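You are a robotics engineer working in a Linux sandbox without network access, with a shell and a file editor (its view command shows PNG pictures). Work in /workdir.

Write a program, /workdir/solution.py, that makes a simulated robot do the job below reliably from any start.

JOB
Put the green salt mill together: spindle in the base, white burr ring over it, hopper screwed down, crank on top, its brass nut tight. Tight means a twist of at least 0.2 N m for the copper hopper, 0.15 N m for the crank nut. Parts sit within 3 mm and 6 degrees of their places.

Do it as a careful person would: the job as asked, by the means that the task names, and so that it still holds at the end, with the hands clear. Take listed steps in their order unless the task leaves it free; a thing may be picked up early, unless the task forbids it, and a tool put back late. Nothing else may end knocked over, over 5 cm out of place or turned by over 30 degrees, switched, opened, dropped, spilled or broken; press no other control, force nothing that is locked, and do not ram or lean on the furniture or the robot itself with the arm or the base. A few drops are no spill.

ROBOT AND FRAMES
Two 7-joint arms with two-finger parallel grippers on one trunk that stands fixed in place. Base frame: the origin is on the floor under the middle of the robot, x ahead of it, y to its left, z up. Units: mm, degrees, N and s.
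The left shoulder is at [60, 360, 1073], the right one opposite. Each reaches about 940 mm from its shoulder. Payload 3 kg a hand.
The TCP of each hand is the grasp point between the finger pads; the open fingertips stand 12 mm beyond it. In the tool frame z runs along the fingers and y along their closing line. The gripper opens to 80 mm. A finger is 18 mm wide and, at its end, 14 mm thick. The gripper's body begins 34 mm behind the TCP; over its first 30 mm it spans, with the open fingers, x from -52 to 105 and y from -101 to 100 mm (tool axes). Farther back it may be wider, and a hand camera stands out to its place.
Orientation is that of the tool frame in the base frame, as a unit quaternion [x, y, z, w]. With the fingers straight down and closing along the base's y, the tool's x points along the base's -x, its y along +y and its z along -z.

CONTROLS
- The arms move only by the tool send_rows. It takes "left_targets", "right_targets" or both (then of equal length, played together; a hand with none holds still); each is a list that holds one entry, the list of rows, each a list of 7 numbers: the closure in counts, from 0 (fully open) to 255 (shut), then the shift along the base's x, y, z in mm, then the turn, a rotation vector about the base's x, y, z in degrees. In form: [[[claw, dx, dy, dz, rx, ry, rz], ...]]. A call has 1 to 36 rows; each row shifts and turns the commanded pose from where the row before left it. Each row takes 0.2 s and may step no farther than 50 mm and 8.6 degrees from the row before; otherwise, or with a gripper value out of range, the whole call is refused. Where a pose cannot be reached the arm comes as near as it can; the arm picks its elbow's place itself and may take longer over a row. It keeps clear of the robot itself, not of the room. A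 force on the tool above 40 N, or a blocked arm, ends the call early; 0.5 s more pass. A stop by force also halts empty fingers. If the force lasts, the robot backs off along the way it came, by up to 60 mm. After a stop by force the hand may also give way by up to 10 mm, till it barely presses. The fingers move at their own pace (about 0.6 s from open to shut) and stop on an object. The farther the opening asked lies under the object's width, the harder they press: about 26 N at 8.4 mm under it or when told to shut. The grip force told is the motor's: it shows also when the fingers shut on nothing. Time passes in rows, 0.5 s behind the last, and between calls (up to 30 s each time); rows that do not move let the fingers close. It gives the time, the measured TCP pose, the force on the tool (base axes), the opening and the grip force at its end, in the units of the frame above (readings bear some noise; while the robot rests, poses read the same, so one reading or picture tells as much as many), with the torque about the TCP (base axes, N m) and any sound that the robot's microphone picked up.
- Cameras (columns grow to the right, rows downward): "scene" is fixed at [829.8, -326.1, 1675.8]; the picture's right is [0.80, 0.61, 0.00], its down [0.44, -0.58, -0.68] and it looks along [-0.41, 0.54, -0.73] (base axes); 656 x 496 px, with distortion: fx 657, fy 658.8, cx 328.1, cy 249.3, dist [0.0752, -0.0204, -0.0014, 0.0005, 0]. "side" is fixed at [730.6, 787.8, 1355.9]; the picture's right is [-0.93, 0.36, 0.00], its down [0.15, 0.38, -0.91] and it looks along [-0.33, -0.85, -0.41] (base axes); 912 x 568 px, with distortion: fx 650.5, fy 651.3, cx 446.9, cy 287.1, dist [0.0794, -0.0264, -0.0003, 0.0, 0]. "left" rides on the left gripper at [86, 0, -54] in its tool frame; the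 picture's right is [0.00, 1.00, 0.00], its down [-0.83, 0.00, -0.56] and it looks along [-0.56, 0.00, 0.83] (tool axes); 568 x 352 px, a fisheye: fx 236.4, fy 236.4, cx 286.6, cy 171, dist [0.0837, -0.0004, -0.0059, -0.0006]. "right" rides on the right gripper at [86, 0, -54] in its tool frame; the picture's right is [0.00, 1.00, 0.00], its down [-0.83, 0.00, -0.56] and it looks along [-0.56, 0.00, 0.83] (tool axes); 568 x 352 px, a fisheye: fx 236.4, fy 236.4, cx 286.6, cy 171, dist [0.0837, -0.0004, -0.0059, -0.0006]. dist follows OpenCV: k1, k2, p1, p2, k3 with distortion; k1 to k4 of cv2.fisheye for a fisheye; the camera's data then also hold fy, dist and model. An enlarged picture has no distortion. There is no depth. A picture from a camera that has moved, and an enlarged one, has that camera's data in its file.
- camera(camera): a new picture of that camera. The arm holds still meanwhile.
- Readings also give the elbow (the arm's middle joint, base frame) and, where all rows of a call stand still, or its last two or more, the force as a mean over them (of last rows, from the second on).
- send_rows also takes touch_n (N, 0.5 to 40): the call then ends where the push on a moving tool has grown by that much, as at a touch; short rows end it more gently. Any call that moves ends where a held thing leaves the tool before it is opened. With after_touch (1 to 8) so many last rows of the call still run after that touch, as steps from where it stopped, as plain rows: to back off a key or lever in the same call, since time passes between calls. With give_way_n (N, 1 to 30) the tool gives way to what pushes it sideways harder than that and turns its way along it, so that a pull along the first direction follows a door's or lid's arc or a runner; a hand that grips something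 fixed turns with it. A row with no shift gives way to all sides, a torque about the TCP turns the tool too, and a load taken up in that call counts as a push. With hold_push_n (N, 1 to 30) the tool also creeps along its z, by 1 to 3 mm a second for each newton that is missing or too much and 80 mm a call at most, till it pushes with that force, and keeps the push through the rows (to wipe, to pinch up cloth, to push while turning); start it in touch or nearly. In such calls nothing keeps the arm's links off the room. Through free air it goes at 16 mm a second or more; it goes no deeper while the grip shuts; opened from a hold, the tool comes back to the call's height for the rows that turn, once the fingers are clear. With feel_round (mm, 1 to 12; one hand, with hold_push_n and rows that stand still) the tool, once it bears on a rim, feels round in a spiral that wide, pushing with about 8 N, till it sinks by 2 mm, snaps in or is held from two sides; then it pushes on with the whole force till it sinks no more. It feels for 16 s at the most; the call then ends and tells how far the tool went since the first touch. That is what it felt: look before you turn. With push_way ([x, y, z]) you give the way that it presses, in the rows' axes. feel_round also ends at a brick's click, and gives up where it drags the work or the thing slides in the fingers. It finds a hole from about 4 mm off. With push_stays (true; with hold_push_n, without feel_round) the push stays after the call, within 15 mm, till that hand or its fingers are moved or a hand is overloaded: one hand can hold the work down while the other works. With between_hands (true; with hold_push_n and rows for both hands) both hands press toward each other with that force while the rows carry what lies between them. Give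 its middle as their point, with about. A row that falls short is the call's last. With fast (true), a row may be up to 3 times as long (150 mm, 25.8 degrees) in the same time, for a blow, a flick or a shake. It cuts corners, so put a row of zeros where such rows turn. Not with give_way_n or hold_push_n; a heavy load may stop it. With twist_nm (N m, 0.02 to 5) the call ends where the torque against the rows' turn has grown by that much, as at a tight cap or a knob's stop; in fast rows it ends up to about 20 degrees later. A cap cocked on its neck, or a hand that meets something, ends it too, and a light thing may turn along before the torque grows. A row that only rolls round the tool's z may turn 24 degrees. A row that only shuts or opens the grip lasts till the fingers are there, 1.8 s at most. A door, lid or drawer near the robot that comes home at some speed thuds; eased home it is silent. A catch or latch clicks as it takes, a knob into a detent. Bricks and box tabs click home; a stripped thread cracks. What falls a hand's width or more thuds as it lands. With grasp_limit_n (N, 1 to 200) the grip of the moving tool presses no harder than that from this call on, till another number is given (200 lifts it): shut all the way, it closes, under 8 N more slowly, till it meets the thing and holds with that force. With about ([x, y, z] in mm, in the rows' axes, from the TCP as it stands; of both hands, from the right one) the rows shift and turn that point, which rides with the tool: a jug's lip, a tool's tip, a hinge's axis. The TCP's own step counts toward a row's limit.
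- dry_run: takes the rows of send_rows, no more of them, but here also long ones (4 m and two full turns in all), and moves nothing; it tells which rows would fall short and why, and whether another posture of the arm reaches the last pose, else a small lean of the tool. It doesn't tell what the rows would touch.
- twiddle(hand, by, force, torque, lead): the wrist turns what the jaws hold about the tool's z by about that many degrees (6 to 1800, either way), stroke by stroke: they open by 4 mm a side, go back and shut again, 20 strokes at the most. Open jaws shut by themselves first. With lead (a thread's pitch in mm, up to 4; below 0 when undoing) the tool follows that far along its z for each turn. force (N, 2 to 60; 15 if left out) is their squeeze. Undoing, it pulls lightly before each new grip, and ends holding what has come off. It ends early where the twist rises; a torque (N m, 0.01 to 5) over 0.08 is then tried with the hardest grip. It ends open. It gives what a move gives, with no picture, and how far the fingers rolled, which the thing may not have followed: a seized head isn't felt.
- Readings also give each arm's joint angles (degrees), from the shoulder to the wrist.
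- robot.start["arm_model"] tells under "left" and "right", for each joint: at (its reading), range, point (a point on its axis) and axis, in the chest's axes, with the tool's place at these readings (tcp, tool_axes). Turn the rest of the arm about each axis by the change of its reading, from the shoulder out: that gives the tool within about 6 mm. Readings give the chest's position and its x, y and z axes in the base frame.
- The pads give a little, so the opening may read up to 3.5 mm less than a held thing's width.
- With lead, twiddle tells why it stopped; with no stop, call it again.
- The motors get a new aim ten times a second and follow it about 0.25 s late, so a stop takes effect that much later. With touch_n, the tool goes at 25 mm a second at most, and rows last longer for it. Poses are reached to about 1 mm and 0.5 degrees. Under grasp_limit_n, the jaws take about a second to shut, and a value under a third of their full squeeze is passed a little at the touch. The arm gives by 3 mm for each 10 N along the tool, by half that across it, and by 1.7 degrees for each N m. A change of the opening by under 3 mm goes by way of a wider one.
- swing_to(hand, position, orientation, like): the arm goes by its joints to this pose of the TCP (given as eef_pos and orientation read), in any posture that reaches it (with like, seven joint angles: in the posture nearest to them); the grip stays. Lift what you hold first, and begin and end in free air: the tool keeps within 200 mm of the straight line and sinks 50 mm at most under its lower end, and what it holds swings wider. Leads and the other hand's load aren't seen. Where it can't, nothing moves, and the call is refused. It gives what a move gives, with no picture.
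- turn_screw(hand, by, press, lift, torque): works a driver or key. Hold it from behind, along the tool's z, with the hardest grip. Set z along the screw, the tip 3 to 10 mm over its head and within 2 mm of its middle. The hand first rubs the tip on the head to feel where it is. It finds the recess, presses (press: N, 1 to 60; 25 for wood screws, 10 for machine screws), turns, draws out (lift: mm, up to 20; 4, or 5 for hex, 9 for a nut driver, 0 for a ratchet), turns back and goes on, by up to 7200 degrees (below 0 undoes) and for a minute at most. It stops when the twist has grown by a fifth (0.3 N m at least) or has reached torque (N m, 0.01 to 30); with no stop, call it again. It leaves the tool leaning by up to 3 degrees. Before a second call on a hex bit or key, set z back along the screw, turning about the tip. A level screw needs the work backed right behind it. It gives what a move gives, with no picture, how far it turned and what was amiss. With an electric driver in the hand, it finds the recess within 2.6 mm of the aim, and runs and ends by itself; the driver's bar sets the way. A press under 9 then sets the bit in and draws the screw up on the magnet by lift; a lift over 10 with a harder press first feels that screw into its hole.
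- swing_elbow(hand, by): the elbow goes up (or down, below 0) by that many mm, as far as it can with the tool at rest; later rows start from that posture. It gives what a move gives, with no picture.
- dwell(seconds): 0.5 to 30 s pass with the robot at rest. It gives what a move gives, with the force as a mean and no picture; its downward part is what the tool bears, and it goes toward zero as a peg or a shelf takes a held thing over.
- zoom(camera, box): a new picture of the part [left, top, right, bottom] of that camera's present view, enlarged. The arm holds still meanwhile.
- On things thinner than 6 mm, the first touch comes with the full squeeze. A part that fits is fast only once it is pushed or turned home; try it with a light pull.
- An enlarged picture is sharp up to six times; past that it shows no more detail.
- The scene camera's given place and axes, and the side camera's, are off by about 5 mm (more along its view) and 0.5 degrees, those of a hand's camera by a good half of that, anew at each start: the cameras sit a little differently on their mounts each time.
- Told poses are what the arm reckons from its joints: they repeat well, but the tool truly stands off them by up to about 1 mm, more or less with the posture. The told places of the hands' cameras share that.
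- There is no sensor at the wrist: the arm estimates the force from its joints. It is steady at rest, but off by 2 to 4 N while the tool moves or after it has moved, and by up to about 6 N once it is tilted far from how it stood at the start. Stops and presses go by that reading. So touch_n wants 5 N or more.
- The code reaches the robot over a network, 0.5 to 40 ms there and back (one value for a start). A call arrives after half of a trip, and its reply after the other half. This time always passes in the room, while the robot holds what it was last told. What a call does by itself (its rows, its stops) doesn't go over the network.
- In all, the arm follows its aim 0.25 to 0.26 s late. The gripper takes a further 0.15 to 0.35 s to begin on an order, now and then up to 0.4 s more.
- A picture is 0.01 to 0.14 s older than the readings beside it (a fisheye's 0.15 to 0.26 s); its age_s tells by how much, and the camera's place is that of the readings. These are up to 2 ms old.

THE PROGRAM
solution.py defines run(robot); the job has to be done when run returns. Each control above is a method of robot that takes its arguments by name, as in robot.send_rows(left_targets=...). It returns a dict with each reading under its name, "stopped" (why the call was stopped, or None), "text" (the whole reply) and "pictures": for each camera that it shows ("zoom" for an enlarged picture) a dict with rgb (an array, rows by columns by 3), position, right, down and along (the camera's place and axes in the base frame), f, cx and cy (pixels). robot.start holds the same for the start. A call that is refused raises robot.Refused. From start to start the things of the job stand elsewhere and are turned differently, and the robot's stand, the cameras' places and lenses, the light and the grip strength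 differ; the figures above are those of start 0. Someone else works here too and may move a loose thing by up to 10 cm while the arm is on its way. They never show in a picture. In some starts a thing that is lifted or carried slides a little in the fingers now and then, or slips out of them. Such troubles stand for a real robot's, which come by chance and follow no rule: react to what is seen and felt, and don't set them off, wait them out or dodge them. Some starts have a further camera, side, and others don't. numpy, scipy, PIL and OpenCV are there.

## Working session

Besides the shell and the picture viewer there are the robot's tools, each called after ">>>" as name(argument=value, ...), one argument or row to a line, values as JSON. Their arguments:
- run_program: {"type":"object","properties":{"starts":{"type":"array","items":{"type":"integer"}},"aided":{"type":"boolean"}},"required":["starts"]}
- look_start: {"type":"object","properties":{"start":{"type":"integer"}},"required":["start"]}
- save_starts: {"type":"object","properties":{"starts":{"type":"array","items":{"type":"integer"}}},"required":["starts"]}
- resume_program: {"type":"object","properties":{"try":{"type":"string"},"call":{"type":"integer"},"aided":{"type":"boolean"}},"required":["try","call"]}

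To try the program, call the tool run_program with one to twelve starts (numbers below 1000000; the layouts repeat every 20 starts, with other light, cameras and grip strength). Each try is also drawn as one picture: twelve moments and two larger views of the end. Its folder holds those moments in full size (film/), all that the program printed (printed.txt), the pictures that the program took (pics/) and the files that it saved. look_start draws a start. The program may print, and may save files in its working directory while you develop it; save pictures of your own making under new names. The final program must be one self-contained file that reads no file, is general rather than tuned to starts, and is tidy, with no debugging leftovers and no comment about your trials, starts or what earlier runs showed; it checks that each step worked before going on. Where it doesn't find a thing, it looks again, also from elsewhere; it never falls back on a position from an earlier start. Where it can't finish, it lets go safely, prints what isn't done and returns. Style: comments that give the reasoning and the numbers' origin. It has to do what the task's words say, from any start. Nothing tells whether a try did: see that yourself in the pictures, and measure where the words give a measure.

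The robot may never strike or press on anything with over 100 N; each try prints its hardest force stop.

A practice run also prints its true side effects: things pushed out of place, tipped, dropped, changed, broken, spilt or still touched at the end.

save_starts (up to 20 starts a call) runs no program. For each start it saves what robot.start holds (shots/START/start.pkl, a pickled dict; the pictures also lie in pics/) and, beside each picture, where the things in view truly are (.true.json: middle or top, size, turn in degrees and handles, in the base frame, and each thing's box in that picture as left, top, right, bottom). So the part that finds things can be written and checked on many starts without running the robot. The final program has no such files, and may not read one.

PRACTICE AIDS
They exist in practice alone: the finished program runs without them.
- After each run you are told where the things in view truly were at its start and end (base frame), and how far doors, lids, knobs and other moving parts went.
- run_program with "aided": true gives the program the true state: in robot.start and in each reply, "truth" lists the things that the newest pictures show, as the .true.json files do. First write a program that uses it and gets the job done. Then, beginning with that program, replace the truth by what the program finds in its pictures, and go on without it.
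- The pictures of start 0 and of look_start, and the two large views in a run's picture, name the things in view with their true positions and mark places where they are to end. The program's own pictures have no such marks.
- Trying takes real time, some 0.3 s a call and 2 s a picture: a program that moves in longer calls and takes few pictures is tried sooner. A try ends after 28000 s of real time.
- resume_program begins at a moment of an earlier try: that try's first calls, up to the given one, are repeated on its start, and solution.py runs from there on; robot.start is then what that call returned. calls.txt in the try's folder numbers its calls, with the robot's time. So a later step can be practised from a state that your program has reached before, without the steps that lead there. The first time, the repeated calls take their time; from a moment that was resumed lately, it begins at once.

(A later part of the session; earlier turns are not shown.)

```bash
cd /workdir && wc -l src/*.py && cat src/0_head.py src/1_geometry.py
```

```text
   10 src/0_head.py
  198 src/1_geometry.py
  143 src/2_shapes.py
  295 src/3_vision.py
  246 src/4_arm.py
  160 src/5_table.py
  688 src/6_job.py
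 1740 total
"""Put the salt mill together: spindle, burr ring, hopper, crank, nut."""
import itertools

import cv2
import numpy as np
from scipy.spatial.transform import Rotation

EX, EY, EZ = np.eye(3)


# ---------------------------------------------------------------------------
# Poses
# ---------------------------------------------------------------------------

def unit(v):
    v = np.asarray(v, float)
    return v / np.maximum(np.linalg.norm(v, axis=-1, keepdims=True), 1e-9)


def turn(vector):
    """Rotation matrix (or a stack of them) of a rotation vector in degrees."""
    return Rotation.from_rotvec(np.array(vector, float), degrees=True).as_matrix()


def turn_of(matrix):
    return Rotation.from_matrix(matrix).as_rotvec(degrees=True)


def angle_between(a, b):
    return float(np.degrees(np.arccos(np.clip(unit(a) @ unit(b), -1, 1))))


def swing(a, b):
    """The shortest rotation that takes direction a to direction b."""
    return turn(unit(np.cross(a, b)) * angle_between(a, b))


def bearing(v):
    return float(np.degrees(np.arctan2(v[1], v[0])))


def heading(degrees):
    return turn(EZ * degrees) @ EX


def wrap(angle, period=360.0):
    return (angle + period / 2) % period - period / 2


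def apart(a, b):
    """Distance seen from above."""
    return float(np.hypot(a[0] - b[0], a[1] - b[1]))


class Pose:
    """A place p and axes R. Called with points, it takes them to the parent frame."""

    def __init__(self, p=(0, 0, 0), R=np.eye(3)):
        self.p, self.R = np.array(p, float), np.array(R, float)

    def __call__(self, points):
        return np.asarray(points, float) @ self.R.T + self.p

    def __matmul__(self, other):
        return Pose(self(other.p), self.R @ other.R)

    def inverse(self):
        return Pose(-self.R.T @ self.p, self.R.T)

    def shifted(self, by):
        return Pose(self.p + by, self.R)

    def turned(self, vector, about):
        R = turn(vector)
        return Pose(R @ (self.p - about) + about, R @ self.R)

    @property
    def axis(self):
        return self.R[:, 2]


def raised(pose, height):
    """The pose at that height, if it is lower."""
    return pose.shifted(EZ * max(0, height - pose.p[2]))


def turn_between(a, b):
    return float(np.linalg.norm(turn_of(a.R @ b.R.T)))


# ---------------------------------------------------------------------------
# What the parts look like (mm; each in its own frame, z up from its foot).
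# All sizes were measured from enlarged hand camera pictures.
# ---------------------------------------------------------------------------

class Shape:
    """A thing as the edges that a camera sees of it.

    bodies: (x, outline) of solids of revolution; they hide what is behind them
    rims:   (x, radius, z) of circular edges
    flanks: (x, r0, z0, r1, z1) of cylinders and cones, seen by their two sides
    lines:  (from, to) of straight edges
    boxes:  (low corner, high corner) of further solids
    """
    CELL = 0.125

    def __init__(self, bodies=(), rims=(), flanks=(), lines=(), boxes=()):
        self.bodies, self.rims, self.flanks = list(bodies), list(rims), list(flanks)
        self.boxes = boxes
        self.sections = [(x, self._filled(outline)) for x, outline in bodies]
        self.cloud = self._surface()
        points, tangents = [np.zeros((0, 3))], [np.zeros((0, 3))]
        for x, r, z in rims:
            a = np.linspace(0, 2 * np.pi, int(np.clip(4 * r, 12, 100)), endpoint=False)
            points.append(np.c_[x + r * np.cos(a), r * np.sin(a), z + 0 * a])
            tangents.append(np.c_[-np.sin(a), np.cos(a), 0 * a])
        for a, b in lines:
            along = self._along(a, b)
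            points.append(along[0])
            tangents.append(along[1])
        self.points, self.tangents = np.vstack(points), np.vstack(tangents)

    @staticmethod
    def _along(a, b):
        a, b = np.array(a, float), np.array(b, float)
        n = int(np.clip(np.linalg.norm(b - a) / 1.2, 5, 40))
        return a + (np.arange(n)[:, None] + 1) / (n + 1) * (b - a), np.tile(unit(b - a), (n, 1))

    def _filled(self, outline):
        """The body's section, shrunk by 0.4 mm so that it does not hide its own edges."""
        corners = np.round(np.array(outline) / self.CELL).astype(np.int32)
        width, height = corners.max(0) + 2
        half = cv2.fillPoly(np.zeros((height, width), np.uint8), [corners], 1)
        whole = cv2.erode(np.hstack([half[:, ::-1], half]), np.ones((7, 7)), borderValue=0)
        return whole[:, width:] > 0

    def _surface(self):
        """Points about 5 mm apart all over the solids, for judging clearance."""
        points = [np.zeros((0, 3))]
        for x, outline in self.bodies:
            for a, b in zip(outline, outline[1:] + outline[:1]):
                for r, z in np.linspace(a, b, 1 + int(np.hypot(*np.subtract(a, b)) / 5), False):
                    around = np.linspace(0, 2 * np.pi, 4 + int(1.3 * r), False)
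                    points.append(np.c_[x + r * np.cos(around), r * np.sin(around), z + 0 * around])
        for low, high in self.boxes:
            ticks = [np.linspace(a, b, 2 + int((b - a) / 6)) for a, b in zip(low, high)]
            points.append(np.reshape(np.meshgrid(*ticks), (3, -1)).T)
        return np.vstack(points)

    def topped(self, other, height):
        """This shape with another round one on the same axis, its foot at that height."""
        return Shape(
            self.bodies + [(x, [(r, z + height) for r, z in outline]) for x, outline in other.bodies],
            self.rims + [(x, r, z + height) for x, r, z in other.rims],
            self.flanks + [(x, r0, z0 + height, r1, z1 + height) for x, r0, z0, r1, z1 in other.flanks])

    def hides(self, points, eye):
        way = unit(eye - points)
        hidden = np.zeros(len(points), bool)
        for x, section in self.sections:
            nearest = ((np.array([x, 0, 0]) - points)[:, :2] * way[:, :2]).sum(1)
            nearest /= np.maximum((way[:, :2] ** 2).sum(1), 1e-6)
            first = np.clip(nearest - 90, 0.5, 60)
            steps = (first[:, None] + np.arange(0, 150, 0.75))[..., None]
            q = (points[:, None] + steps * way[:, None]).astype(np.float32) / self.CELL
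            r = np.hypot(q[..., 0] - x / self.CELL, q[..., 1]).astype(int)
            z = q[..., 2].astype(int)
            hidden |= section[np.clip(z, 0, len(section) - 1),
                              np.minimum(r, section.shape[1] - 1)].any(1)
        for low, high in self.boxes:
            with np.errstate(divide="ignore", invalid="ignore"):
                a, b = (np.array(low) - points) / way, (np.array(high) - points) / way
            enters, leaves = np.minimum(a, b).max(1), np.maximum(a, b).min(1)
            hidden |= leaves > np.maximum(enters, 0) + 0.5
        return hidden

    def edges(self, pose, eye, blockers=()):
        """Points and tangents, in the shape's frame, of the edges in sight of the eye."""
        own_eye = pose.inverse()(eye)
        points, tangents = [self.points], [self.tangents]
        for x, r0, z0, r1, z1 in self.flanks:
            dx, dy, height = own_eye - (x, 0, z0)
            grazing = (r0 + (r1 - r0) * height / (z1 - z0)) / max(np.hypot(dx, dy), 1e-6)
            for side in (-1, 1) if abs(grazing) < 1 else ():
                a = np.arctan2(dy, dx) + side * np.arccos(grazing)
                along = self._along((x + r0 * np.cos(a), r0 * np.sin(a), z0),
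                                    (x + r1 * np.cos(a), r1 * np.sin(a), z1))
                points.append(along[0])
                tangents.append(along[1])
        points, tangents = np.vstack(points), np.vstack(tangents)
        seen = ~self.hides(points, own_eye)
        for shape, place in blockers:
            seen &= ~shape.hides((place.inverse() @ pose)(points), place.inverse()(eye))
        return points[seen], tangents[seen]


def polygon(sides, across_flats, z):
    """Its edges; two of them lie across x."""
    radius = across_flats / 2 / np.cos(np.pi / sides)
    corners = [heading(360 / sides * (k + 0.5)) * radius + EZ * z for k in range(sides + 1)]
    return list(zip(corners, corners[1:]))


def prism(sides, across_flats, low, high):
    foot = polygon(sides, across_flats, low)
    return foot + polygon(sides, across_flats, high) + [(a, a + EZ * (high - low)) for a, _ in foot]
```

```bash
cd /workdir && cat src/2_shapes.py
```

```text
BASE = Shape(
    bodies=[(0, [(0, 0), (54, 0), (55, 1), (55, 9), (40, 22), (32, 40), (32, 59), (25, 59),
                 (25, 69), (24, 70), (21.5, 70), (20.5, 69), (20.5, 56), (5.5, 56), (4.3, 55),
                 (4.3, 40), (0, 40)])],
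    rims=[(0, 54.7, 0.8), (0, 54.9, 9.2), (0, 31.9, 59), (0, 25, 68.9), (0, 24, 70),
          (0, 21.5, 70), (0, 20.4, 68.9), (0, 20.5, 56), (0, 5.5, 56), (0, 4.3, 54.9)],
    flanks=[(0, 32, 40, 32, 59)])
SPINDLE = Shape(
    bodies=[(0, [(0, 0), (3, 0), (4, 1), (4, 13), (15, 13), (8, 33), (6, 33), (6, 97.6),
                 (4, 97.6), (4, 107), (3, 107), (3, 115.6), (2, 116.7), (0, 116.7)])],
    rims=[(0, 15.05, 13.1), (0, 6, 33), (0, 6, 97.6), (0, 4.3, 106.7), (0, 1.9, 116.7)],
    flanks=[(0, 4, 1, 4, 13), (0, 15, 13, 9.3, 33), (0, 6, 33, 6, 97.6),
            (0, 4.3, 97.6, 4.3, 106), (0, 2.9, 108, 2.9, 115)])
RING = Shape(
    bodies=[(0, [(15.5, 0), (19, 0), (20, 1), (20, 21), (19.3, 22), (16, 22), (12, 12)])],
    rims=[(0, 20, 1), (0, 20, 21), (0, 19.3, 22), (0, 15.95, 22)],
    flanks=[(0, 20, 1, 20, 21)])
HOPPER = Shape(
    bodies=[(0, [(25.5, 0), (29, 0), (29, 17), (27.5, 20), (27.5, 70), (28.5, 72), (27.8, 74),
                 (25.7, 74), (25.7, 30), (16, 14), (25.5, 12)])],
    rims=[(0, 29, 0), (0, 28.45, 71.9), (0, 27.8, 74), (0, 25.75, 74), (0, 10.5, 74),
          (0, 6.6, 74)],
    flanks=[(0, 29, 0, 29, 17), (0, 27.45, 20, 27.45, 70)])
NUT = Shape(
    bodies=[(0, [(0, 0), (12, 0), (12, 12), (7, 17), (0, 17)])],
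    rims=[(0, 12, 0.8), (0, 12, 12), (0, 7, 17)],
    flanks=[(0, 12, 1, 12, 12)])
# The spindle's upper end alone: shaft, hexagon and threaded tip.
SPINDLE_END = Shape(
    bodies=[(0, [(0, 60), (6, 60), (6, 97.6), (4.1, 97.6), (4.1, 106.5), (2.9, 107.6),
                 (2.9, 115.6), (2, 116.7), (0, 116.7)])],
    rims=[(0, 6, 97.6), (0, 2, 116.7)],
    flanks=[(0, 6, 90, 6, 97.6), (0, 2.9, 108, 2.9, 115)],
    lines=prism(6, 8.1, 97.7, 106.7) + polygon(6, 6.7, 107.7))
# The crank's frame is at its hub, x along its arm.
KNOB_X = 80.0
CRANK = Shape(
    bodies=[(0, [(4.5, 0), (11, 0), (11, 10.2), (4.5, 10.2)]),
            (KNOB_X, [(0, 4), (6.5, 4), (7, 12), (11.3, 19), (11.3, 31), (6, 37), (0, 38)])],
    boxes=[((8, -5.7, 0.3), (86.7, 5.7, 3.9))],
    rims=[(0, 10.95, 0), (0, 10.95, 10.2), (KNOB_X, 11.3, 31)],
    flanks=[(0, 10.95, 0, 10.95, 10.2), (KNOB_X, 11.3, 20, 11.3, 31)],
    lines=polygon(6, 8.4, 10.2)
    + [((10, y, z), (87, y, z)) for y in (-6, 6) for z in (0, 4.2)]
    + [((87.1, -6, z), (87.1, 6, z)) for z in (0, 4.2)])
HUB = Shape(CRANK.bodies[:1], CRANK.rims[:2], CRANK.flanks[:1])
BLOCK = Shape(boxes=[((-27.7, -27.7, 0), (27.7, 27.7, 19.8))], rims=[(0, 4.5, 20)],
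              lines=prism(4, 56, 0, 20))


class Part:
    """A part of the mill.

    tint:  its colour against the table's as log(red / green), log(blue / green)
    width: what the fingers close on
    grips: how far up from its foot the middle of the pads may be, the best first
    entry: the height of its foot over the table just before it meets the mill
    lands: that height once it bears on the mill, and seat: in the finished mill
    play:  how far off the axis it may be and still find its way in
    lying: the tilt at which it rests on its side
    """

    def __init__(self, name, shape, tint, width=0, grips=(), entry=0, lands=0, seat=0, play=0,
                 lying=None):
        self.name, self.shape, self.tint, self.lying = name, shape, tint, lying
        self.width, self.grips = width, grips
        self.entry, self.lands, self.seat, self.play = entry, lands, seat, play
        self.round = not shape.boxes
        self.box = shape.cloud.min(0), shape.cloud.max(0)
        self.middle = np.mean(self.box, axis=0)
        self.radius = float(np.linalg.norm(shape.cloud - self.middle, axis=1).max())
        self.height = float(shape.cloud[:, 2].max())
        # True shapes match 0.7 to 0.95 of their edges and chance arrangements under 0.5;
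        # the mirroring spindle and the mill with its faint rims match less, truly and by chance.
        self.sure = 0.45 if name in ("spindle", "mill") else 0.55

    def resting(self, tilt):
        """Its pose when it rests at that tilt with its middle over the origin."""
        pose = Pose(R=turn(EY * tilt))
        return pose.shifted(-np.r_[pose(self.middle)[:2], pose(self.shape.cloud)[:, 2].min()])


GREEN, COPPER, BRASS, PLAIN = (-0.37, -0.29), (0.44, -0.39), (0.18, -0.52), (0.02, -0.03)
# The spindle's cone stands on the pocket's floor (56), its pin 13 below; the ring is on that
# floor too; the hopper on the shoulder; the crank on the shaft's end; the nut on the crank.
# Hopper and nut land on their threads, 3.2 turns of 2 mm and 5.5 turns of 1 mm above their seats.
spindle = Part("spindle", SPINDLE, PLAIN, 12, (86, 76, 66, 56, 44), 63, 43, 43, 2.2, lying=96.1)
ring = Part("burr ring", RING, PLAIN, 40, (20, 15), 76, 56, 56, 1.0, lying=90)
hopper = Part("hopper", HOPPER, COPPER, 55, (61,), 100, 66, 59.5, 1.0, lying=90.4)
crank = Part("crank", CRANK, PLAIN, 22, (8,), 164, 140.6, 140.6, 0.9)
nut = Part("nut", NUT, BRASS, 24, (8,), 165, 156.3, 150.8, 1.0, lying=90)
PARTS = (spindle, ring, hopper, crank, nut)
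# No part of the mill, but it stands among them and the fingers must keep clear of it.
block = Part("wooden block", BLOCK, (0.24, -0.34))

# The dark pads run from 5 mm behind the TCP to the fingertips, so their middle is here:
PAD_MIDDLE = 3.5


def pad_edges(width):
    """The outlines of both pads as the hand's camera sees them, in the tool frame."""
    lines = [((8.75, 9.3, -5.2), (8.75, 9.3, 7.8)), ((8.75, 8.15, -5.2), (-8.75, 8.15, -5.2)),
             ((-8.75, 1, -5.2), (-8.75, 8.15, -5.2)), ((8.75, 1, -5.2), (8.75, 8.15, -5.2)),
             ((8.75, 2, 9.85), (8.75, 12, 9.85))]
    return Shape(lines=[[(x, side * (width / 2 + y), z) for x, y, z in line]
                        for line in lines for side in (-1, 1)])


# Boxes in the tool frame: the palm; then a box on its side, the camera, its stalk, the wrist.
PALM = [((-21, -102, -100), (21, 102, -35)), ((-28, -102, -100), (28, 102, -52))]
BODY = PALM + [((-53, -18, -84), (-21, 18, -43)), ((68, -16, -76), (106, 16, -34)),
               ((28, -8, -100), (70, 8, -62)), ((-45, -32, -300), (45, 32, -98)),
               ((-32, -70, -300), (32, 95, -98))]


def fingers(width):
    boxes = []
    for side in (-1, 1):
        for x, y0, y1, z0, z1 in ((9, 0, 14, -5, 12), (11, 8, 27, -35, -5)):
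            ys = sorted((side * (width / 2 + y0), side * (width / 2 + y1)))
            boxes.append(((-x, ys[0], z0), (x, ys[1], z1)))
    return boxes


def low_points(width):
    """Points under each fingertip, the box on the palm and the camera, with 3 mm to spare."""
    def grid(xs, ys, z):
        return np.array(list(itertools.product(np.linspace(*xs, 6), np.linspace(*ys, 6), [z])))
    return [*(grid((-12, 12), (side * width / 2, side * (width / 2 + 18)), 12) for side in (-1, 1)),
            grid((-60, -40), (-22, 22), -44), grid((80, 109), (-19, 19), -40)]


def corners(boxes):
    return np.array([corner for low, high in boxes for corner in itertools.product(*zip(low, high))])


def gap(boxes, hands, cloud):
    """The least distance (up to 25 mm) from a cloud of points to the boxes of a hand's poses."""
    low, high = np.array(boxes, np.float32).transpose(1, 0, 2)
    points = np.vstack([hand.inverse()(cloud) for hand in hands]).astype(np.float32)
    points = points[((points > low.min(0) - 25) & (points < high.max(0) + 25)).all(1), None]
    outside = np.maximum(np.maximum(low - points, points - high), 0)
    return float(np.sqrt((outside ** 2).sum(2).min(initial=25 ** 2)))
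```

```bash
cd /workdir && cat src/3_vision.py src/4_arm.py
```

```text
# ---------------------------------------------------------------------------
# Seeing: shapes are matched to the edges of a picture. Only an edge's
# direction counts, so the light and the colour cast do not matter.
# ---------------------------------------------------------------------------

def sample(image, where):
    """The image's values at an (n, m, 2) array of pixel places; zero outside it."""
    where = np.asarray(where, np.float32)
    return np.vstack([cv2.remap(image, where[k:k + 30000], None, cv2.INTER_LINEAR)
                      for k in range(0, len(where), 30000)])


def camera_pose(picture):
    axes = np.array([picture["right"], picture["down"], picture["along"]], float).T
    return Pose(picture["position"], Rotation.from_matrix(axes).as_matrix())


class View:
    """A picture with its camera. In the way, as (shape, pose): its own hand; all blockers."""

    def __init__(self, picture):
        self.rgb = np.asarray(picture["rgb"])
        self.camera = camera_pose(picture)
        self.focal = np.array([picture["f"], picture.get("fy", picture["f"])], np.float32)
        self.centre = np.array([picture["cx"], picture["cy"]], np.float32)
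        self.model, self.dist = picture.get("model"), picture.get("dist")
        self.hand, self.blockers, self.tool = [], [], None
        # The root evens out the contrast of black, green and white parts.
        self.tones = np.sqrt(self.rgb.astype(np.float32) / 255 + 0.01)
        self._fields = {}

    def project(self, points):
        q = (np.asarray(points, np.float32) - self.camera.p.astype(np.float32)) \
            @ self.camera.R.astype(np.float32)
        xy = q[..., :2] / np.maximum(q[..., 2:], 1e-3)
        if self.model is not None:
            k = [float(v) for v in self.dist]
            r = np.maximum(np.linalg.norm(xy, axis=-1, keepdims=True), 1e-6)
            if self.model == "fisheye":
                a = np.arctan(r)
                xy = xy / r * a * np.polyval(k[::-1] + [1], a * a)
            else:
                r2, x, y = np.minimum(r * r, 2), xy[..., :1], xy[..., 1:]
                xy = xy * np.polyval([k[4], k[1], k[0], 1], r2) + np.concatenate(
                    [2 * k[2] * x * y + k[3] * (r2 + 2 * x * x),
                     2 * k[3] * x * y + k[2] * (r2 + 2 * y * y)], axis=-1)
        return xy * self.focal + self.centre

    def contains(self, pixels, margin=3):
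        return ((pixels >= margin) & (pixels < np.array(self.rgb.shape[1::-1]) - margin)).all(-1)

    def scale(self, point):
        """Pixels for each mm at that point."""
        offset = point - self.camera.p
        depth = np.linalg.norm(offset) if self.model == "fisheye" else offset @ self.camera.axis
        return float(self.focal[0] / max(depth, 20))

    def normals(self, points, tangents):
        along = unit(self.project(points + 0.25 * tangents) - self.project(points - 0.25 * tangents))
        return along[..., ::-1] * (-1, 1)

    def field(self, spread):
        """Edge directions as doubled angles, of length up to 1, smeared over spread pixels."""
        spread = 2 ** (round(2 * np.log2(spread)) / 2) if spread > 0.8 else 0
        if 0 not in self._fields:
            smooth = cv2.GaussianBlur(self.tones, (0, 0), 0.9)
            gx = cv2.Sobel(smooth, cv2.CV_32F, 1, 0) / 8
            gy = cv2.Sobel(smooth, cv2.CV_32F, 0, 1) / 8
            power = (gx * gx + gy * gy).sum(2)
            # Most of any picture is blank, so the median is its grain.
            grain = 6 * np.median(power) + 1e-5
            self._fields[0] = (np.dstack([(gx * gx - gy * gy).sum(2), (2 * gx * gy).sum(2)])
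                               / (power + grain)[..., None]).astype(np.float32)
        if spread not in self._fields:
            self._fields[spread] = cv2.GaussianBlur(self._fields[0], (0, 0), spread)
        return self._fields[spread]

    def roughness(self):
        """0 where the picture is blank or softly shaded, up to 1 on the edges of things."""
        smooth = cv2.GaussianBlur(self.tones, (0, 0), 1.2)
        slope = np.hypot(*(cv2.Sobel(smooth, cv2.CV_32F, k, 1 - k) / 8 for k in (0, 1))).max(2)
        return np.clip((slope - 3 * np.median(slope) - 0.001) / 0.005, 0, 1)

    def paleness(self):
        """1 where the picture is about as light as the white table top."""
        light = cv2.GaussianBlur(self.tones.min(2), (0, 0), 2)
        return (light > 0.78 * np.percentile(light, 88)).astype(np.float32)

    def bareness(self):
        """1 on the blank table top; the plate is as pale, but 0.08 warmer in log(red / blue)."""
        blank = self.paleness() * (1 - self.roughness())
        warmth = cv2.GaussianBlur(2 * np.log(self.tones[..., 0] / self.tones[..., 2]), (0, 0), 4)
        return blank * (warmth < np.percentile(warmth[blank >= blank.max()], 25) + 0.05)

    def around(self, image, points, mm):
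        """An image's mean within about mm of the points."""
        spread = mm * self.scale(points.mean(0))
        return sample(cv2.GaussianBlur(image, (0, 0), spread), self.project(points)[:, None])[:, 0]

    def agreement(self, points, tangents, slack=0.0):
        """For (n, m, 3) edge points: how well the picture's edges run along them, -1 to 1."""
        normal = self.normals(points, tangents)
        found = sample(self.field(slack * self.scale(points.reshape(-1, 3).mean(0))),
                       self.project(points))
        return (found[..., 0] * (normal[..., 0] ** 2 - normal[..., 1] ** 2)
                + found[..., 1] * 2 * normal[..., 0] * normal[..., 1])

    def nearest_edges(self, pixels, normals, reach):
        """Offset along each normal to the best edge within reach pixels, and its weight."""
        steps = np.arange(-reach - 1, reach + 1.01, 0.5)
        if "smooth" not in self._fields:
            self._fields["smooth"] = cv2.GaussianBlur(self.tones, (0, 0), 1.0)
        values = sample(self._fields["smooth"], pixels[:, None] + steps[:, None] * normals[:, None])
        slope, steps = np.linalg.norm(values[:, 2:] - values[:, :-2], axis=2), steps[1:-1]
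        peaks = slope[:, 1:-1] * ((slope[:, 1:-1] >= slope[:, 2:]) & (slope[:, 1:-1] > slope[:, :-2]))
        best = (peaks * np.exp(-0.5 * (steps[1:-1] / reach) ** 2)).argmax(1)
        rows = np.arange(len(pixels))
        a, b, c = slope[rows, best], slope[rows, best + 1], slope[rows, best + 2]
        offset = steps[best + 1] + np.clip(0.25 * (a - c) / np.minimum(a - 2 * b + c, -1e-9), -0.5, 0.5)
        there = sample(self.field(0), (pixels + offset[:, None] * normals)[:, None])[:, 0]
        along = (there[:, 0] * (normals[:, 0] ** 2 - normals[:, 1] ** 2)
                 + there[:, 1] * 2 * normals[:, 0] * normals[:, 1])
        return offset, np.clip(along, 0, 1) ** 2 * (peaks[rows, best] > 0)

    def edges_of(self, shape, pose):
        points, tangents = shape.edges(pose, self.camera.p, self.blockers)
        inside = self.contains(self.project(pose(points)))
        return points[inside], tangents[inside]


class Freedom:
    """One way in which a pose is unsure: a shift along, or with `about` a turn round, a way.

    span is how far to search on either side; the fit takes half of it as the likely error.
    """

    def __init__(self, way, span, about=None):
        self.way, self.span, self.about = unit(way), span, about

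    def moved(self, pose, by):
        if self.about is None:
            return pose.shifted(self.way * by)
        return pose.turned(self.way * by, self.about)

    def rate(self, points):
        if self.about is None:
            return np.tile(self.way, (len(points), 1))
        return np.cross(self.way, points - self.about) * np.pi / 180


def shifts(*spans, axes=np.eye(3)):
    return [Freedom(axes[:, k], span) for k, span in enumerate(spans) if span]


def match(shape, pose, views):
    """The share of the shape's visible edges that the pictures confirm."""
    scores = []
    for view in views:
        points, tangents = view.edges_of(shape, pose)
        if len(points):
            scores.append(view.agreement(pose(points)[None], (tangents @ pose.R.T)[None])[0])
    return float(np.hstack(scores).mean()) if sum(map(len, scores)) > 15 else 0.0


def scan(shape, pose, views, freedoms, step, keep=1):
    """The best poses on a grid whose neighbours lie about step mm apart."""
    edges = [(view, *view.edges_of(shape, pose)) for view in views]
    edges = [(view, points[::1 + len(points) // 150], tangents[::1 + len(points) // 150])
             for view, points, tangents in edges if len(points)]
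    if not edges:
        return [pose]
    cloud = pose(np.vstack([points for _, points, _ in edges]))
    R, p, sizes = pose.R[None], pose.p[None], []
    for freedom in freedoms:
        speed = np.sqrt((freedom.rate(cloud) ** 2).sum(1).mean())
        n = int(round(freedom.span * speed / step))
        moves = [freedom.moved(Pose(), by)
                 for by in np.linspace(-1, 1, 2 * n + 1) * freedom.span * (n > 0)]
        turns, places = np.array([m.R for m in moves]), np.array([m.p for m in moves])
        p = (np.einsum("mij,nj->nmi", turns, p) + places).reshape(-1, 3)
        R = np.einsum("mij,njk->nmik", turns, R).reshape(-1, 3, 3)
        sizes.append(len(moves))
    score = np.zeros(len(p))
    for view, points, tangents in edges:
        for k in range(0, len(p), 4000):
            axes = R[k:k + 4000].transpose(0, 2, 1)
            score[k:k + 4000] += view.agreement(points @ axes + p[k:k + 4000, None],
                                                tangents @ axes, 0.6 * step).sum(1)
    cells = np.array(np.unravel_index(np.arange(len(p)), sizes)).T
    best = []
    while len(best) < keep and np.isfinite(score.max()):
        k = score.argmax()
        best.append(Pose(p[k], R[k]))
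        score[np.abs(cells - cells[k]).max(1) <= 1] = -np.inf
    return best


def refine(shape, pose, views, freedoms, reach):
    """Draw the shape's edges onto the nearest picture edges, from reach mm down to 0.3."""
    total = np.zeros(len(freedoms))
    likely = np.diag([2 / freedom.span for freedom in freedoms])
    edges = [(view, *view.edges_of(shape, pose)) for view in views]
    for width in np.geomspace(max(reach, 0.3), 0.3, 5):
        rates, offsets, weights = [], [], []
        for view, points, tangents in edges:
            if len(points) < 5:
                continue
            points, scale = pose(points), view.scale(pose(points).mean(0))
            pixels, normals = view.project(points), view.normals(points, tangents @ pose.R.T)
            offset, weight = view.nearest_edges(pixels, normals, max(2, round(width * scale)))
            noise = max(0.6, 0.25 * width * scale)
            rates.append(np.array([((view.project(points + 0.1 * freedom.rate(points)) - pixels)
                                    * normals).sum(1) * 10 for freedom in freedoms]).T / noise)
            offsets.append(offset / noise)
            weights.append(weight)
        if not rates:
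            break
        rates, offsets, weights = np.vstack(rates), np.hstack(offsets), np.hstack(weights)
        move = np.zeros(len(freedoms))
        for _ in range(8):
            # Neighbouring points err alike, so each counts as a tenth of a measurement.
            w = np.sqrt(0.1 * weights / (1 + (rates @ move - offsets) ** 2))
            move = np.linalg.lstsq(np.vstack([rates * w[:, None], likely]),
                                   np.r_[offsets * w, -likely @ total], rcond=None)[0]
        for freedom, by in zip(freedoms, move):
            pose = freedom.moved(pose, by)
        total += move
    return pose


def fit(shape, guess, views, freedoms, step=1.0, keep=4):
    """The pose near the guess that suits the pictures best, and how well it does."""
    poses = [refine(shape, pose, views, freedoms, step)
             for pose in scan(shape, guess, views, freedoms, step, keep)]
    scores = [match(shape, pose, views) for pose in poses]
    pose = refine(shape, poses[int(np.argmax(scores))], views, freedoms, 0.4)
    return pose, match(shape, pose, views)


def plainest(fits):
    """Of fits with ever more freedom, the first one that no later one clearly beats.

    One picture tells distance poorly, so a free fit can gain a little by going far astray.
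    """
    best = None
    for pose, score in fits:
        if best is None or score > best[1] + 0.07:
            best = pose, score
    return best


def spots(shape, rest, view, places, is_round, step, keep):
    """The likeliest poses of a resting shape among places on the table, step mm apart."""
    # Counted from the direction to the camera, a shape looks much the same at all places.
    away = turn(EZ * np.degrees(np.arctan2(*(places - view.camera.p).T[1::-1]))[:, None])
    typical = np.argsort(np.linalg.norm(places - view.camera.p, axis=1))[len(places) // 2]
    reach = np.sqrt((rest(shape.cloud)[:, :2] ** 2).sum(1).mean())
    spins = [0] if is_round else np.linspace(0, 360, int(2 * np.pi * reach / step), False)
    models = [Pose(R=turn(EZ * spin)) @ rest for spin in spins]
    scores = []
    for model in models:
        points, tangents = shape.edges(Pose(places[typical], away[typical]) @ model, view.camera.p)
        some = slice(None, None, 1 + len(points) // (90 if is_round else 60))
        axes = away.transpose(0, 2, 1)
        scores.append(view.agreement(model(points[some]) @ axes + places[:, None],
                                     tangents[some] @ model.R.T @ axes, 0.5 * step).mean(1))
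    score, spin = np.max(scores, axis=0), np.argmax(scores, axis=0)
    best = []
    while len(best) < keep and score.max() > 0:
        k = score.argmax()
        best.append(Pose(places[k], away[k]) @ models[spin[k]])
        score[np.linalg.norm(places - places[k], axis=1) < 12] = 0
    return best


def tint_of(shape, pose, view):
    """The shape's colour against that of the table round it."""
    points = shape.cloud[::1 + len(shape.cloud) // 300]
    points = pose(points[~shape.hides(points, pose.inverse()(view.camera.p))])
    middle = np.r_[points.mean(0)[:2], points[:, 2].min()]
    around = np.array([middle + r * heading(a) for a in range(0, 360, 10) for r in (45, 70, 95)])
    colours = []
    for where in view.project(points), view.project(around):
        where = where[view.contains(where)].astype(int)
        colours.append(np.log(view.rgb[where[:, 1], where[:, 0]] + 8.0).reshape(-1, 3))
    if min(map(len, colours)) < 3:
        return np.full(2, np.inf)
    # The table is the brighter half of the surroundings; the rest is shadow, floor or things.
    table = colours[1][colours[1].sum(1) >= np.median(colours[1].sum(1))]
    own, white = (np.median(c[:, [0, 2]] - c[:, [1]], axis=0) for c in (colours[0], table))
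    return own - white


# ---------------------------------------------------------------------------
# Moving
# ---------------------------------------------------------------------------

DOWN = np.diag([-1.0, 1.0, -1.0])     # fingers down, closing along the base's y
SHUT = 255


class Trouble(Exception):
    """A step did not go as planned."""


class Lost(Trouble):
    """A thing was not seen from any lookout."""


def facing(yaw, tilt=0.0):
    """Fingers down, turned by yaw; with tilt they point ahead, the camera passing under."""
    return turn(EZ * yaw) @ DOWN @ turn(-EY * tilt)


def closure_for(width):
    return int(round(SHUT * (1 - min(width, 80) / 80)))


def opening_for(part, skew=0.0):
    """8 mm to spare on each side, also for 18 mm wide fingers that stand askew to the part."""
    skew = np.radians(abs(skew))
    return (part.width + 18 * np.sin(skew)) / np.cos(skew) + 16


def skew_of(pose, hand):
    return 90 - angle_between(pose.axis, hand.R[:, 1])


def squared(pose, hand):
    """The pose that the closing pads give a part: its axis square to their closing line."""
    way = unit(np.cross(hand.R[:, 1], pose.axis))
    return pose.turned(way * skew_of(pose, hand), hand(EZ * PAD_MIDDLE))


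def room_for(hand, opening, cloud):
    """The least gap between a cloud of points and a hand on its way straight down to that pose."""
    return gap(BODY + fingers(opening), [hand.shifted(EZ * up) for up in range(0, 200, 20)], cloud)


def wrist_of(hand):
    return hand(-210 * EZ)


class Arm:
    def __init__(self, robot, name, readings):
        self.robot, self.name, self.readings = robot, name, readings
        self.side = 1 if name == "left" else -1
        self.shoulder = np.array(readings["chest position"]) + robot.start["arm_model"][name]["point"][0]
        self.fisheye = View(robot.start["pictures"][name])
        self.aim = self.pose          # the commanded pose, which rows start from
        self.closure = 0
        self.part = self.held = None  # what it holds, and that part's pose in the tool frame
        self.misses = 0               # insertions tried with this grip
        self.told_mount = self.mount = self.pose.inverse() @ self.fisheye.camera
        self.calibrated = self.at_rest = False

    @property
    def pose(self):
        return Pose(self.readings[self.name + "_eef_pos"],
                    Rotation.from_quat(self.readings[self.name + "_orientation"]).as_matrix())

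    @property
    def width(self):
        return self.readings[self.name + "_width"]

    @property
    def force(self):
        return np.array(self.readings[self.name + "_wrist_force"])

    @property
    def torque(self):
        return np.array(self.readings[self.name + "_ft_torque"])

    def call(self, control, **arguments):
        reply = getattr(self.robot, control)(**arguments)
        self.readings.update(reply)
        self.at_rest = False
        return reply

    def rest(self, seconds=0.8):
        """A picture is up to 0.26 s older than its pose, so the arm must have settled."""
        if not self.at_rest:
            self.call("dwell", seconds=seconds)
            self.at_rest = True

    def easy_yaw(self, point):
        """The yaw at which the last joint is in the middle of its range (+-164) there."""
        return bearing(np.asarray(point) - self.shoulder) - 45 * self.side

    def yaw_of(self, pose):
        """A pose's turn about its own axis, counted so as not to pass the joint's stop."""
        level = swing(pose.axis, -EZ) @ pose.R
        middle = self.easy_yaw(pose.p)
        return middle + wrap(bearing(-level[:, 0]) - middle)

    def effort(self, hand):
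        """A cost that grows towards the last joint's stop and the end of the arm's reach."""
        roll = abs(self.yaw_of(hand) - self.easy_yaw(hand.p))
        stretch = apart(self.shoulder, wrist_of(hand))
        return (roll / 100) ** 3 + max(0, stretch - 550) / 40 if roll < 155 and stretch < 830 else np.inf

    def rows_to(self, start, goal, step, turn_step=8.0, eased=False):
        yaws = self.yaw_of(start), self.yaw_of(goal)
        leans = turn_of(swing(-EZ, start.axis)), turn_of(swing(-EZ, goal.axis))

        def axes_at(shares):
            return [turn(leans[0] + s * (leans[1] - leans[0])) @ facing(yaws[0] + s * (yaws[1] - yaws[0]))
                    for s in shares]

        probes = axes_at(np.linspace(0, 1, 9))
        degrees = 8 * max(np.linalg.norm(turn_of(b @ a.T)) for a, b in zip(probes, probes[1:]))
        n = int(max(1, np.ceil(np.linalg.norm(goal.p - start.p) / step), np.ceil(degrees / turn_step)))
        # Half steps at both ends ease the hand in and out of the move.
        shares = np.r_[0, (np.arange(n) + 0.5) / n, 1] if eased else np.linspace(0, 1, n + 1)
        axes = axes_at(shares)
        return [[self.closure, *(goal.p - start.p) * (shares[k + 1] - shares[k]),
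                 *turn_of(axes[k + 1] @ axes[k].T)] for k in range(len(shares) - 1)]

    def is_at(self, goal, mm):
        return np.linalg.norm(self.pose.p - goal.p) < mm and turn_between(self.pose, goal) < 0.6 * mm

    def play(self, rows, **options):
        """Send rows; returns why they were stopped, or None."""
        for k in range(0, len(rows), 36):
            part = [[float(v) for v in row] for row in rows[k:k + 36]]
            stopped = self.call("send_rows", **{self.name + "_targets": [part]}, **options)["stopped"]
            for row in part:
                self.aim = Pose(self.aim.p + row[1:4], turn(row[4:]) @ self.aim.R)
            # Over many rows the commanded pose drifts from this reckoning of it.
            if stopped or not self.is_at(self.aim, 1.5):
                self.aim = self.pose
            if stopped:
                return stopped
        return None

    def can_reach(self, *goals):
        rows, start = [], self.aim
        for goal in goals:
            rows, start = rows + self.rows_to(start, goal, 400, 45), goal
        try:
            reply = self.robot.dry_run(**{self.name + "_targets": [np.array(rows).tolist()]})
        except self.robot.Refused:
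            return False
        return "fall short" not in reply["text"]

    def still(self, n=1):
        return [[self.closure, 0, 0, 0, 0, 0, 0]] * n

    def move(self, goal, step=35.0, turn_step=8.0, **options):
        return self.play(self.rows_to(self.aim, goal, step, turn_step), **options)

    def go(self, *goals, step=35.0):
        """Move through free air; being stopped or falling short is trouble."""
        rows, start = [], self.aim
        for goal in goals:
            rows, start = rows + self.rows_to(start, goal, step, eased=True), goal
        stopped = self.play(rows + self.still())
        if not stopped and not self.is_at(start, 2):
            stopped = self.play(self.rows_to(self.aim, start, 10) + self.still())
        if stopped:
            raise Trouble(f"the {self.name} arm was stopped: {stopped}")
        if not self.is_at(start, 6):
            raise Trouble(f"the {self.name} arm fell short of its goal")

    def feel_to(self, goal, force=10, step=5.0):
        """Move slowly; a touch ends the move. Returns how far short of the goal it is."""
        self.move(goal, step, turn_step=3, touch_n=force)
        return float(np.linalg.norm(self.pose.p - goal.p))

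    def creep(self, goal):
        if np.linalg.norm(goal.p - self.aim.p) > 0.1 or turn_between(goal, self.aim) > 0.1:
            stopped = self.move(goal, 5, turn_step=3, touch_n=10)
            if not self.is_at(goal, 3 if stopped else 6):
                raise Trouble(f"the {self.name} hand did not get through: {stopped or 'out of reach'}")

    def settle_at(self, goal, tolerance=0.4):
        """The joints stick about 0.5 mm off their aim; come again until it is less."""
        for _ in range(4):
            self.rest()
            error = goal.p - self.pose.p
            if np.linalg.norm(error[:2]) < tolerance and abs(error[2]) < 1:
                return
            lean = turn_of(goal.R @ self.pose.R.T)
            if np.linalg.norm(error) > 0.9 or np.linalg.norm(lean) > 0.4:
                self.aim = self.pose
            self.play(self.rows_to(self.aim, goal.shifted(3 * EZ), 5)
                      + self.rows_to(goal.shifted(3 * EZ), goal, 1.5))
        self.rest()

    def open_to(self, width):
        self.closure = closure_for(width)
        self.play(self.still(2))

    def shut(self, force=200):
        self.closure = SHUT
        self.play(self.still(3), grasp_limit_n=force)

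    def let_go(self):
        self.open_to(opening_for(self.part))
        self.part = None

    def grips(self, part):
        """Whether the fingers are shut on something as wide as the part (they read a bit less)."""
        return self.closure == SHUT and -4 < self.width - part.width < 2

    def zoom(self, middle, half):
        """An enlarged picture of the hand's camera, half pixels to each side of middle."""
        self.rest()
        size = np.array(self.fisheye.rgb.shape[1::-1])
        half = float(np.clip(half, 30, size.min() / 2 - 1))
        middle = np.clip(middle, half, size - half)
        box = [int(round(v)) for v in (*(middle - half), *(middle + half))]
        view = View(self.robot.zoom(camera=self.name, box=box)["pictures"]["zoom"])
        # The camera's axes are told with one more digit than the tool's.
        view.tool = Pose(self.pose.p, view.camera.R @ self.told_mount.R.T)
        view.camera = view.tool @ self.mount
        view.hand = [(Shape(boxes=PALM + fingers(self.width)), view.tool)]
        if self.part:
            view.hand.append((self.part.shape, view.tool @ self.held))
        return view

    def look(self, point, radius):
        """An enlarged picture of what lies within radius mm of a point."""
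        self.rest()
        self.fisheye.camera = self.pose @ self.mount
        return self.zoom(self.fisheye.project(point), radius * self.fisheye.scale(point))

    def calibrate(self):
        """The camera sits some 3 mm off its told place; the pads show by how much."""
        if not self.calibrated:
            self.open_to(80)
            view = self.look(self.pose.p, 62)
            seen, score = fit(pad_edges(self.width), view.tool, [view], shifts(9, 9, 9))
            if score < 0.55:
                raise Trouble(f"the {self.name} camera does not make out its own fingers")
            self.mount = self.mount.shifted(-view.tool.inverse()(seen.p))
            self.calibrated = True
```

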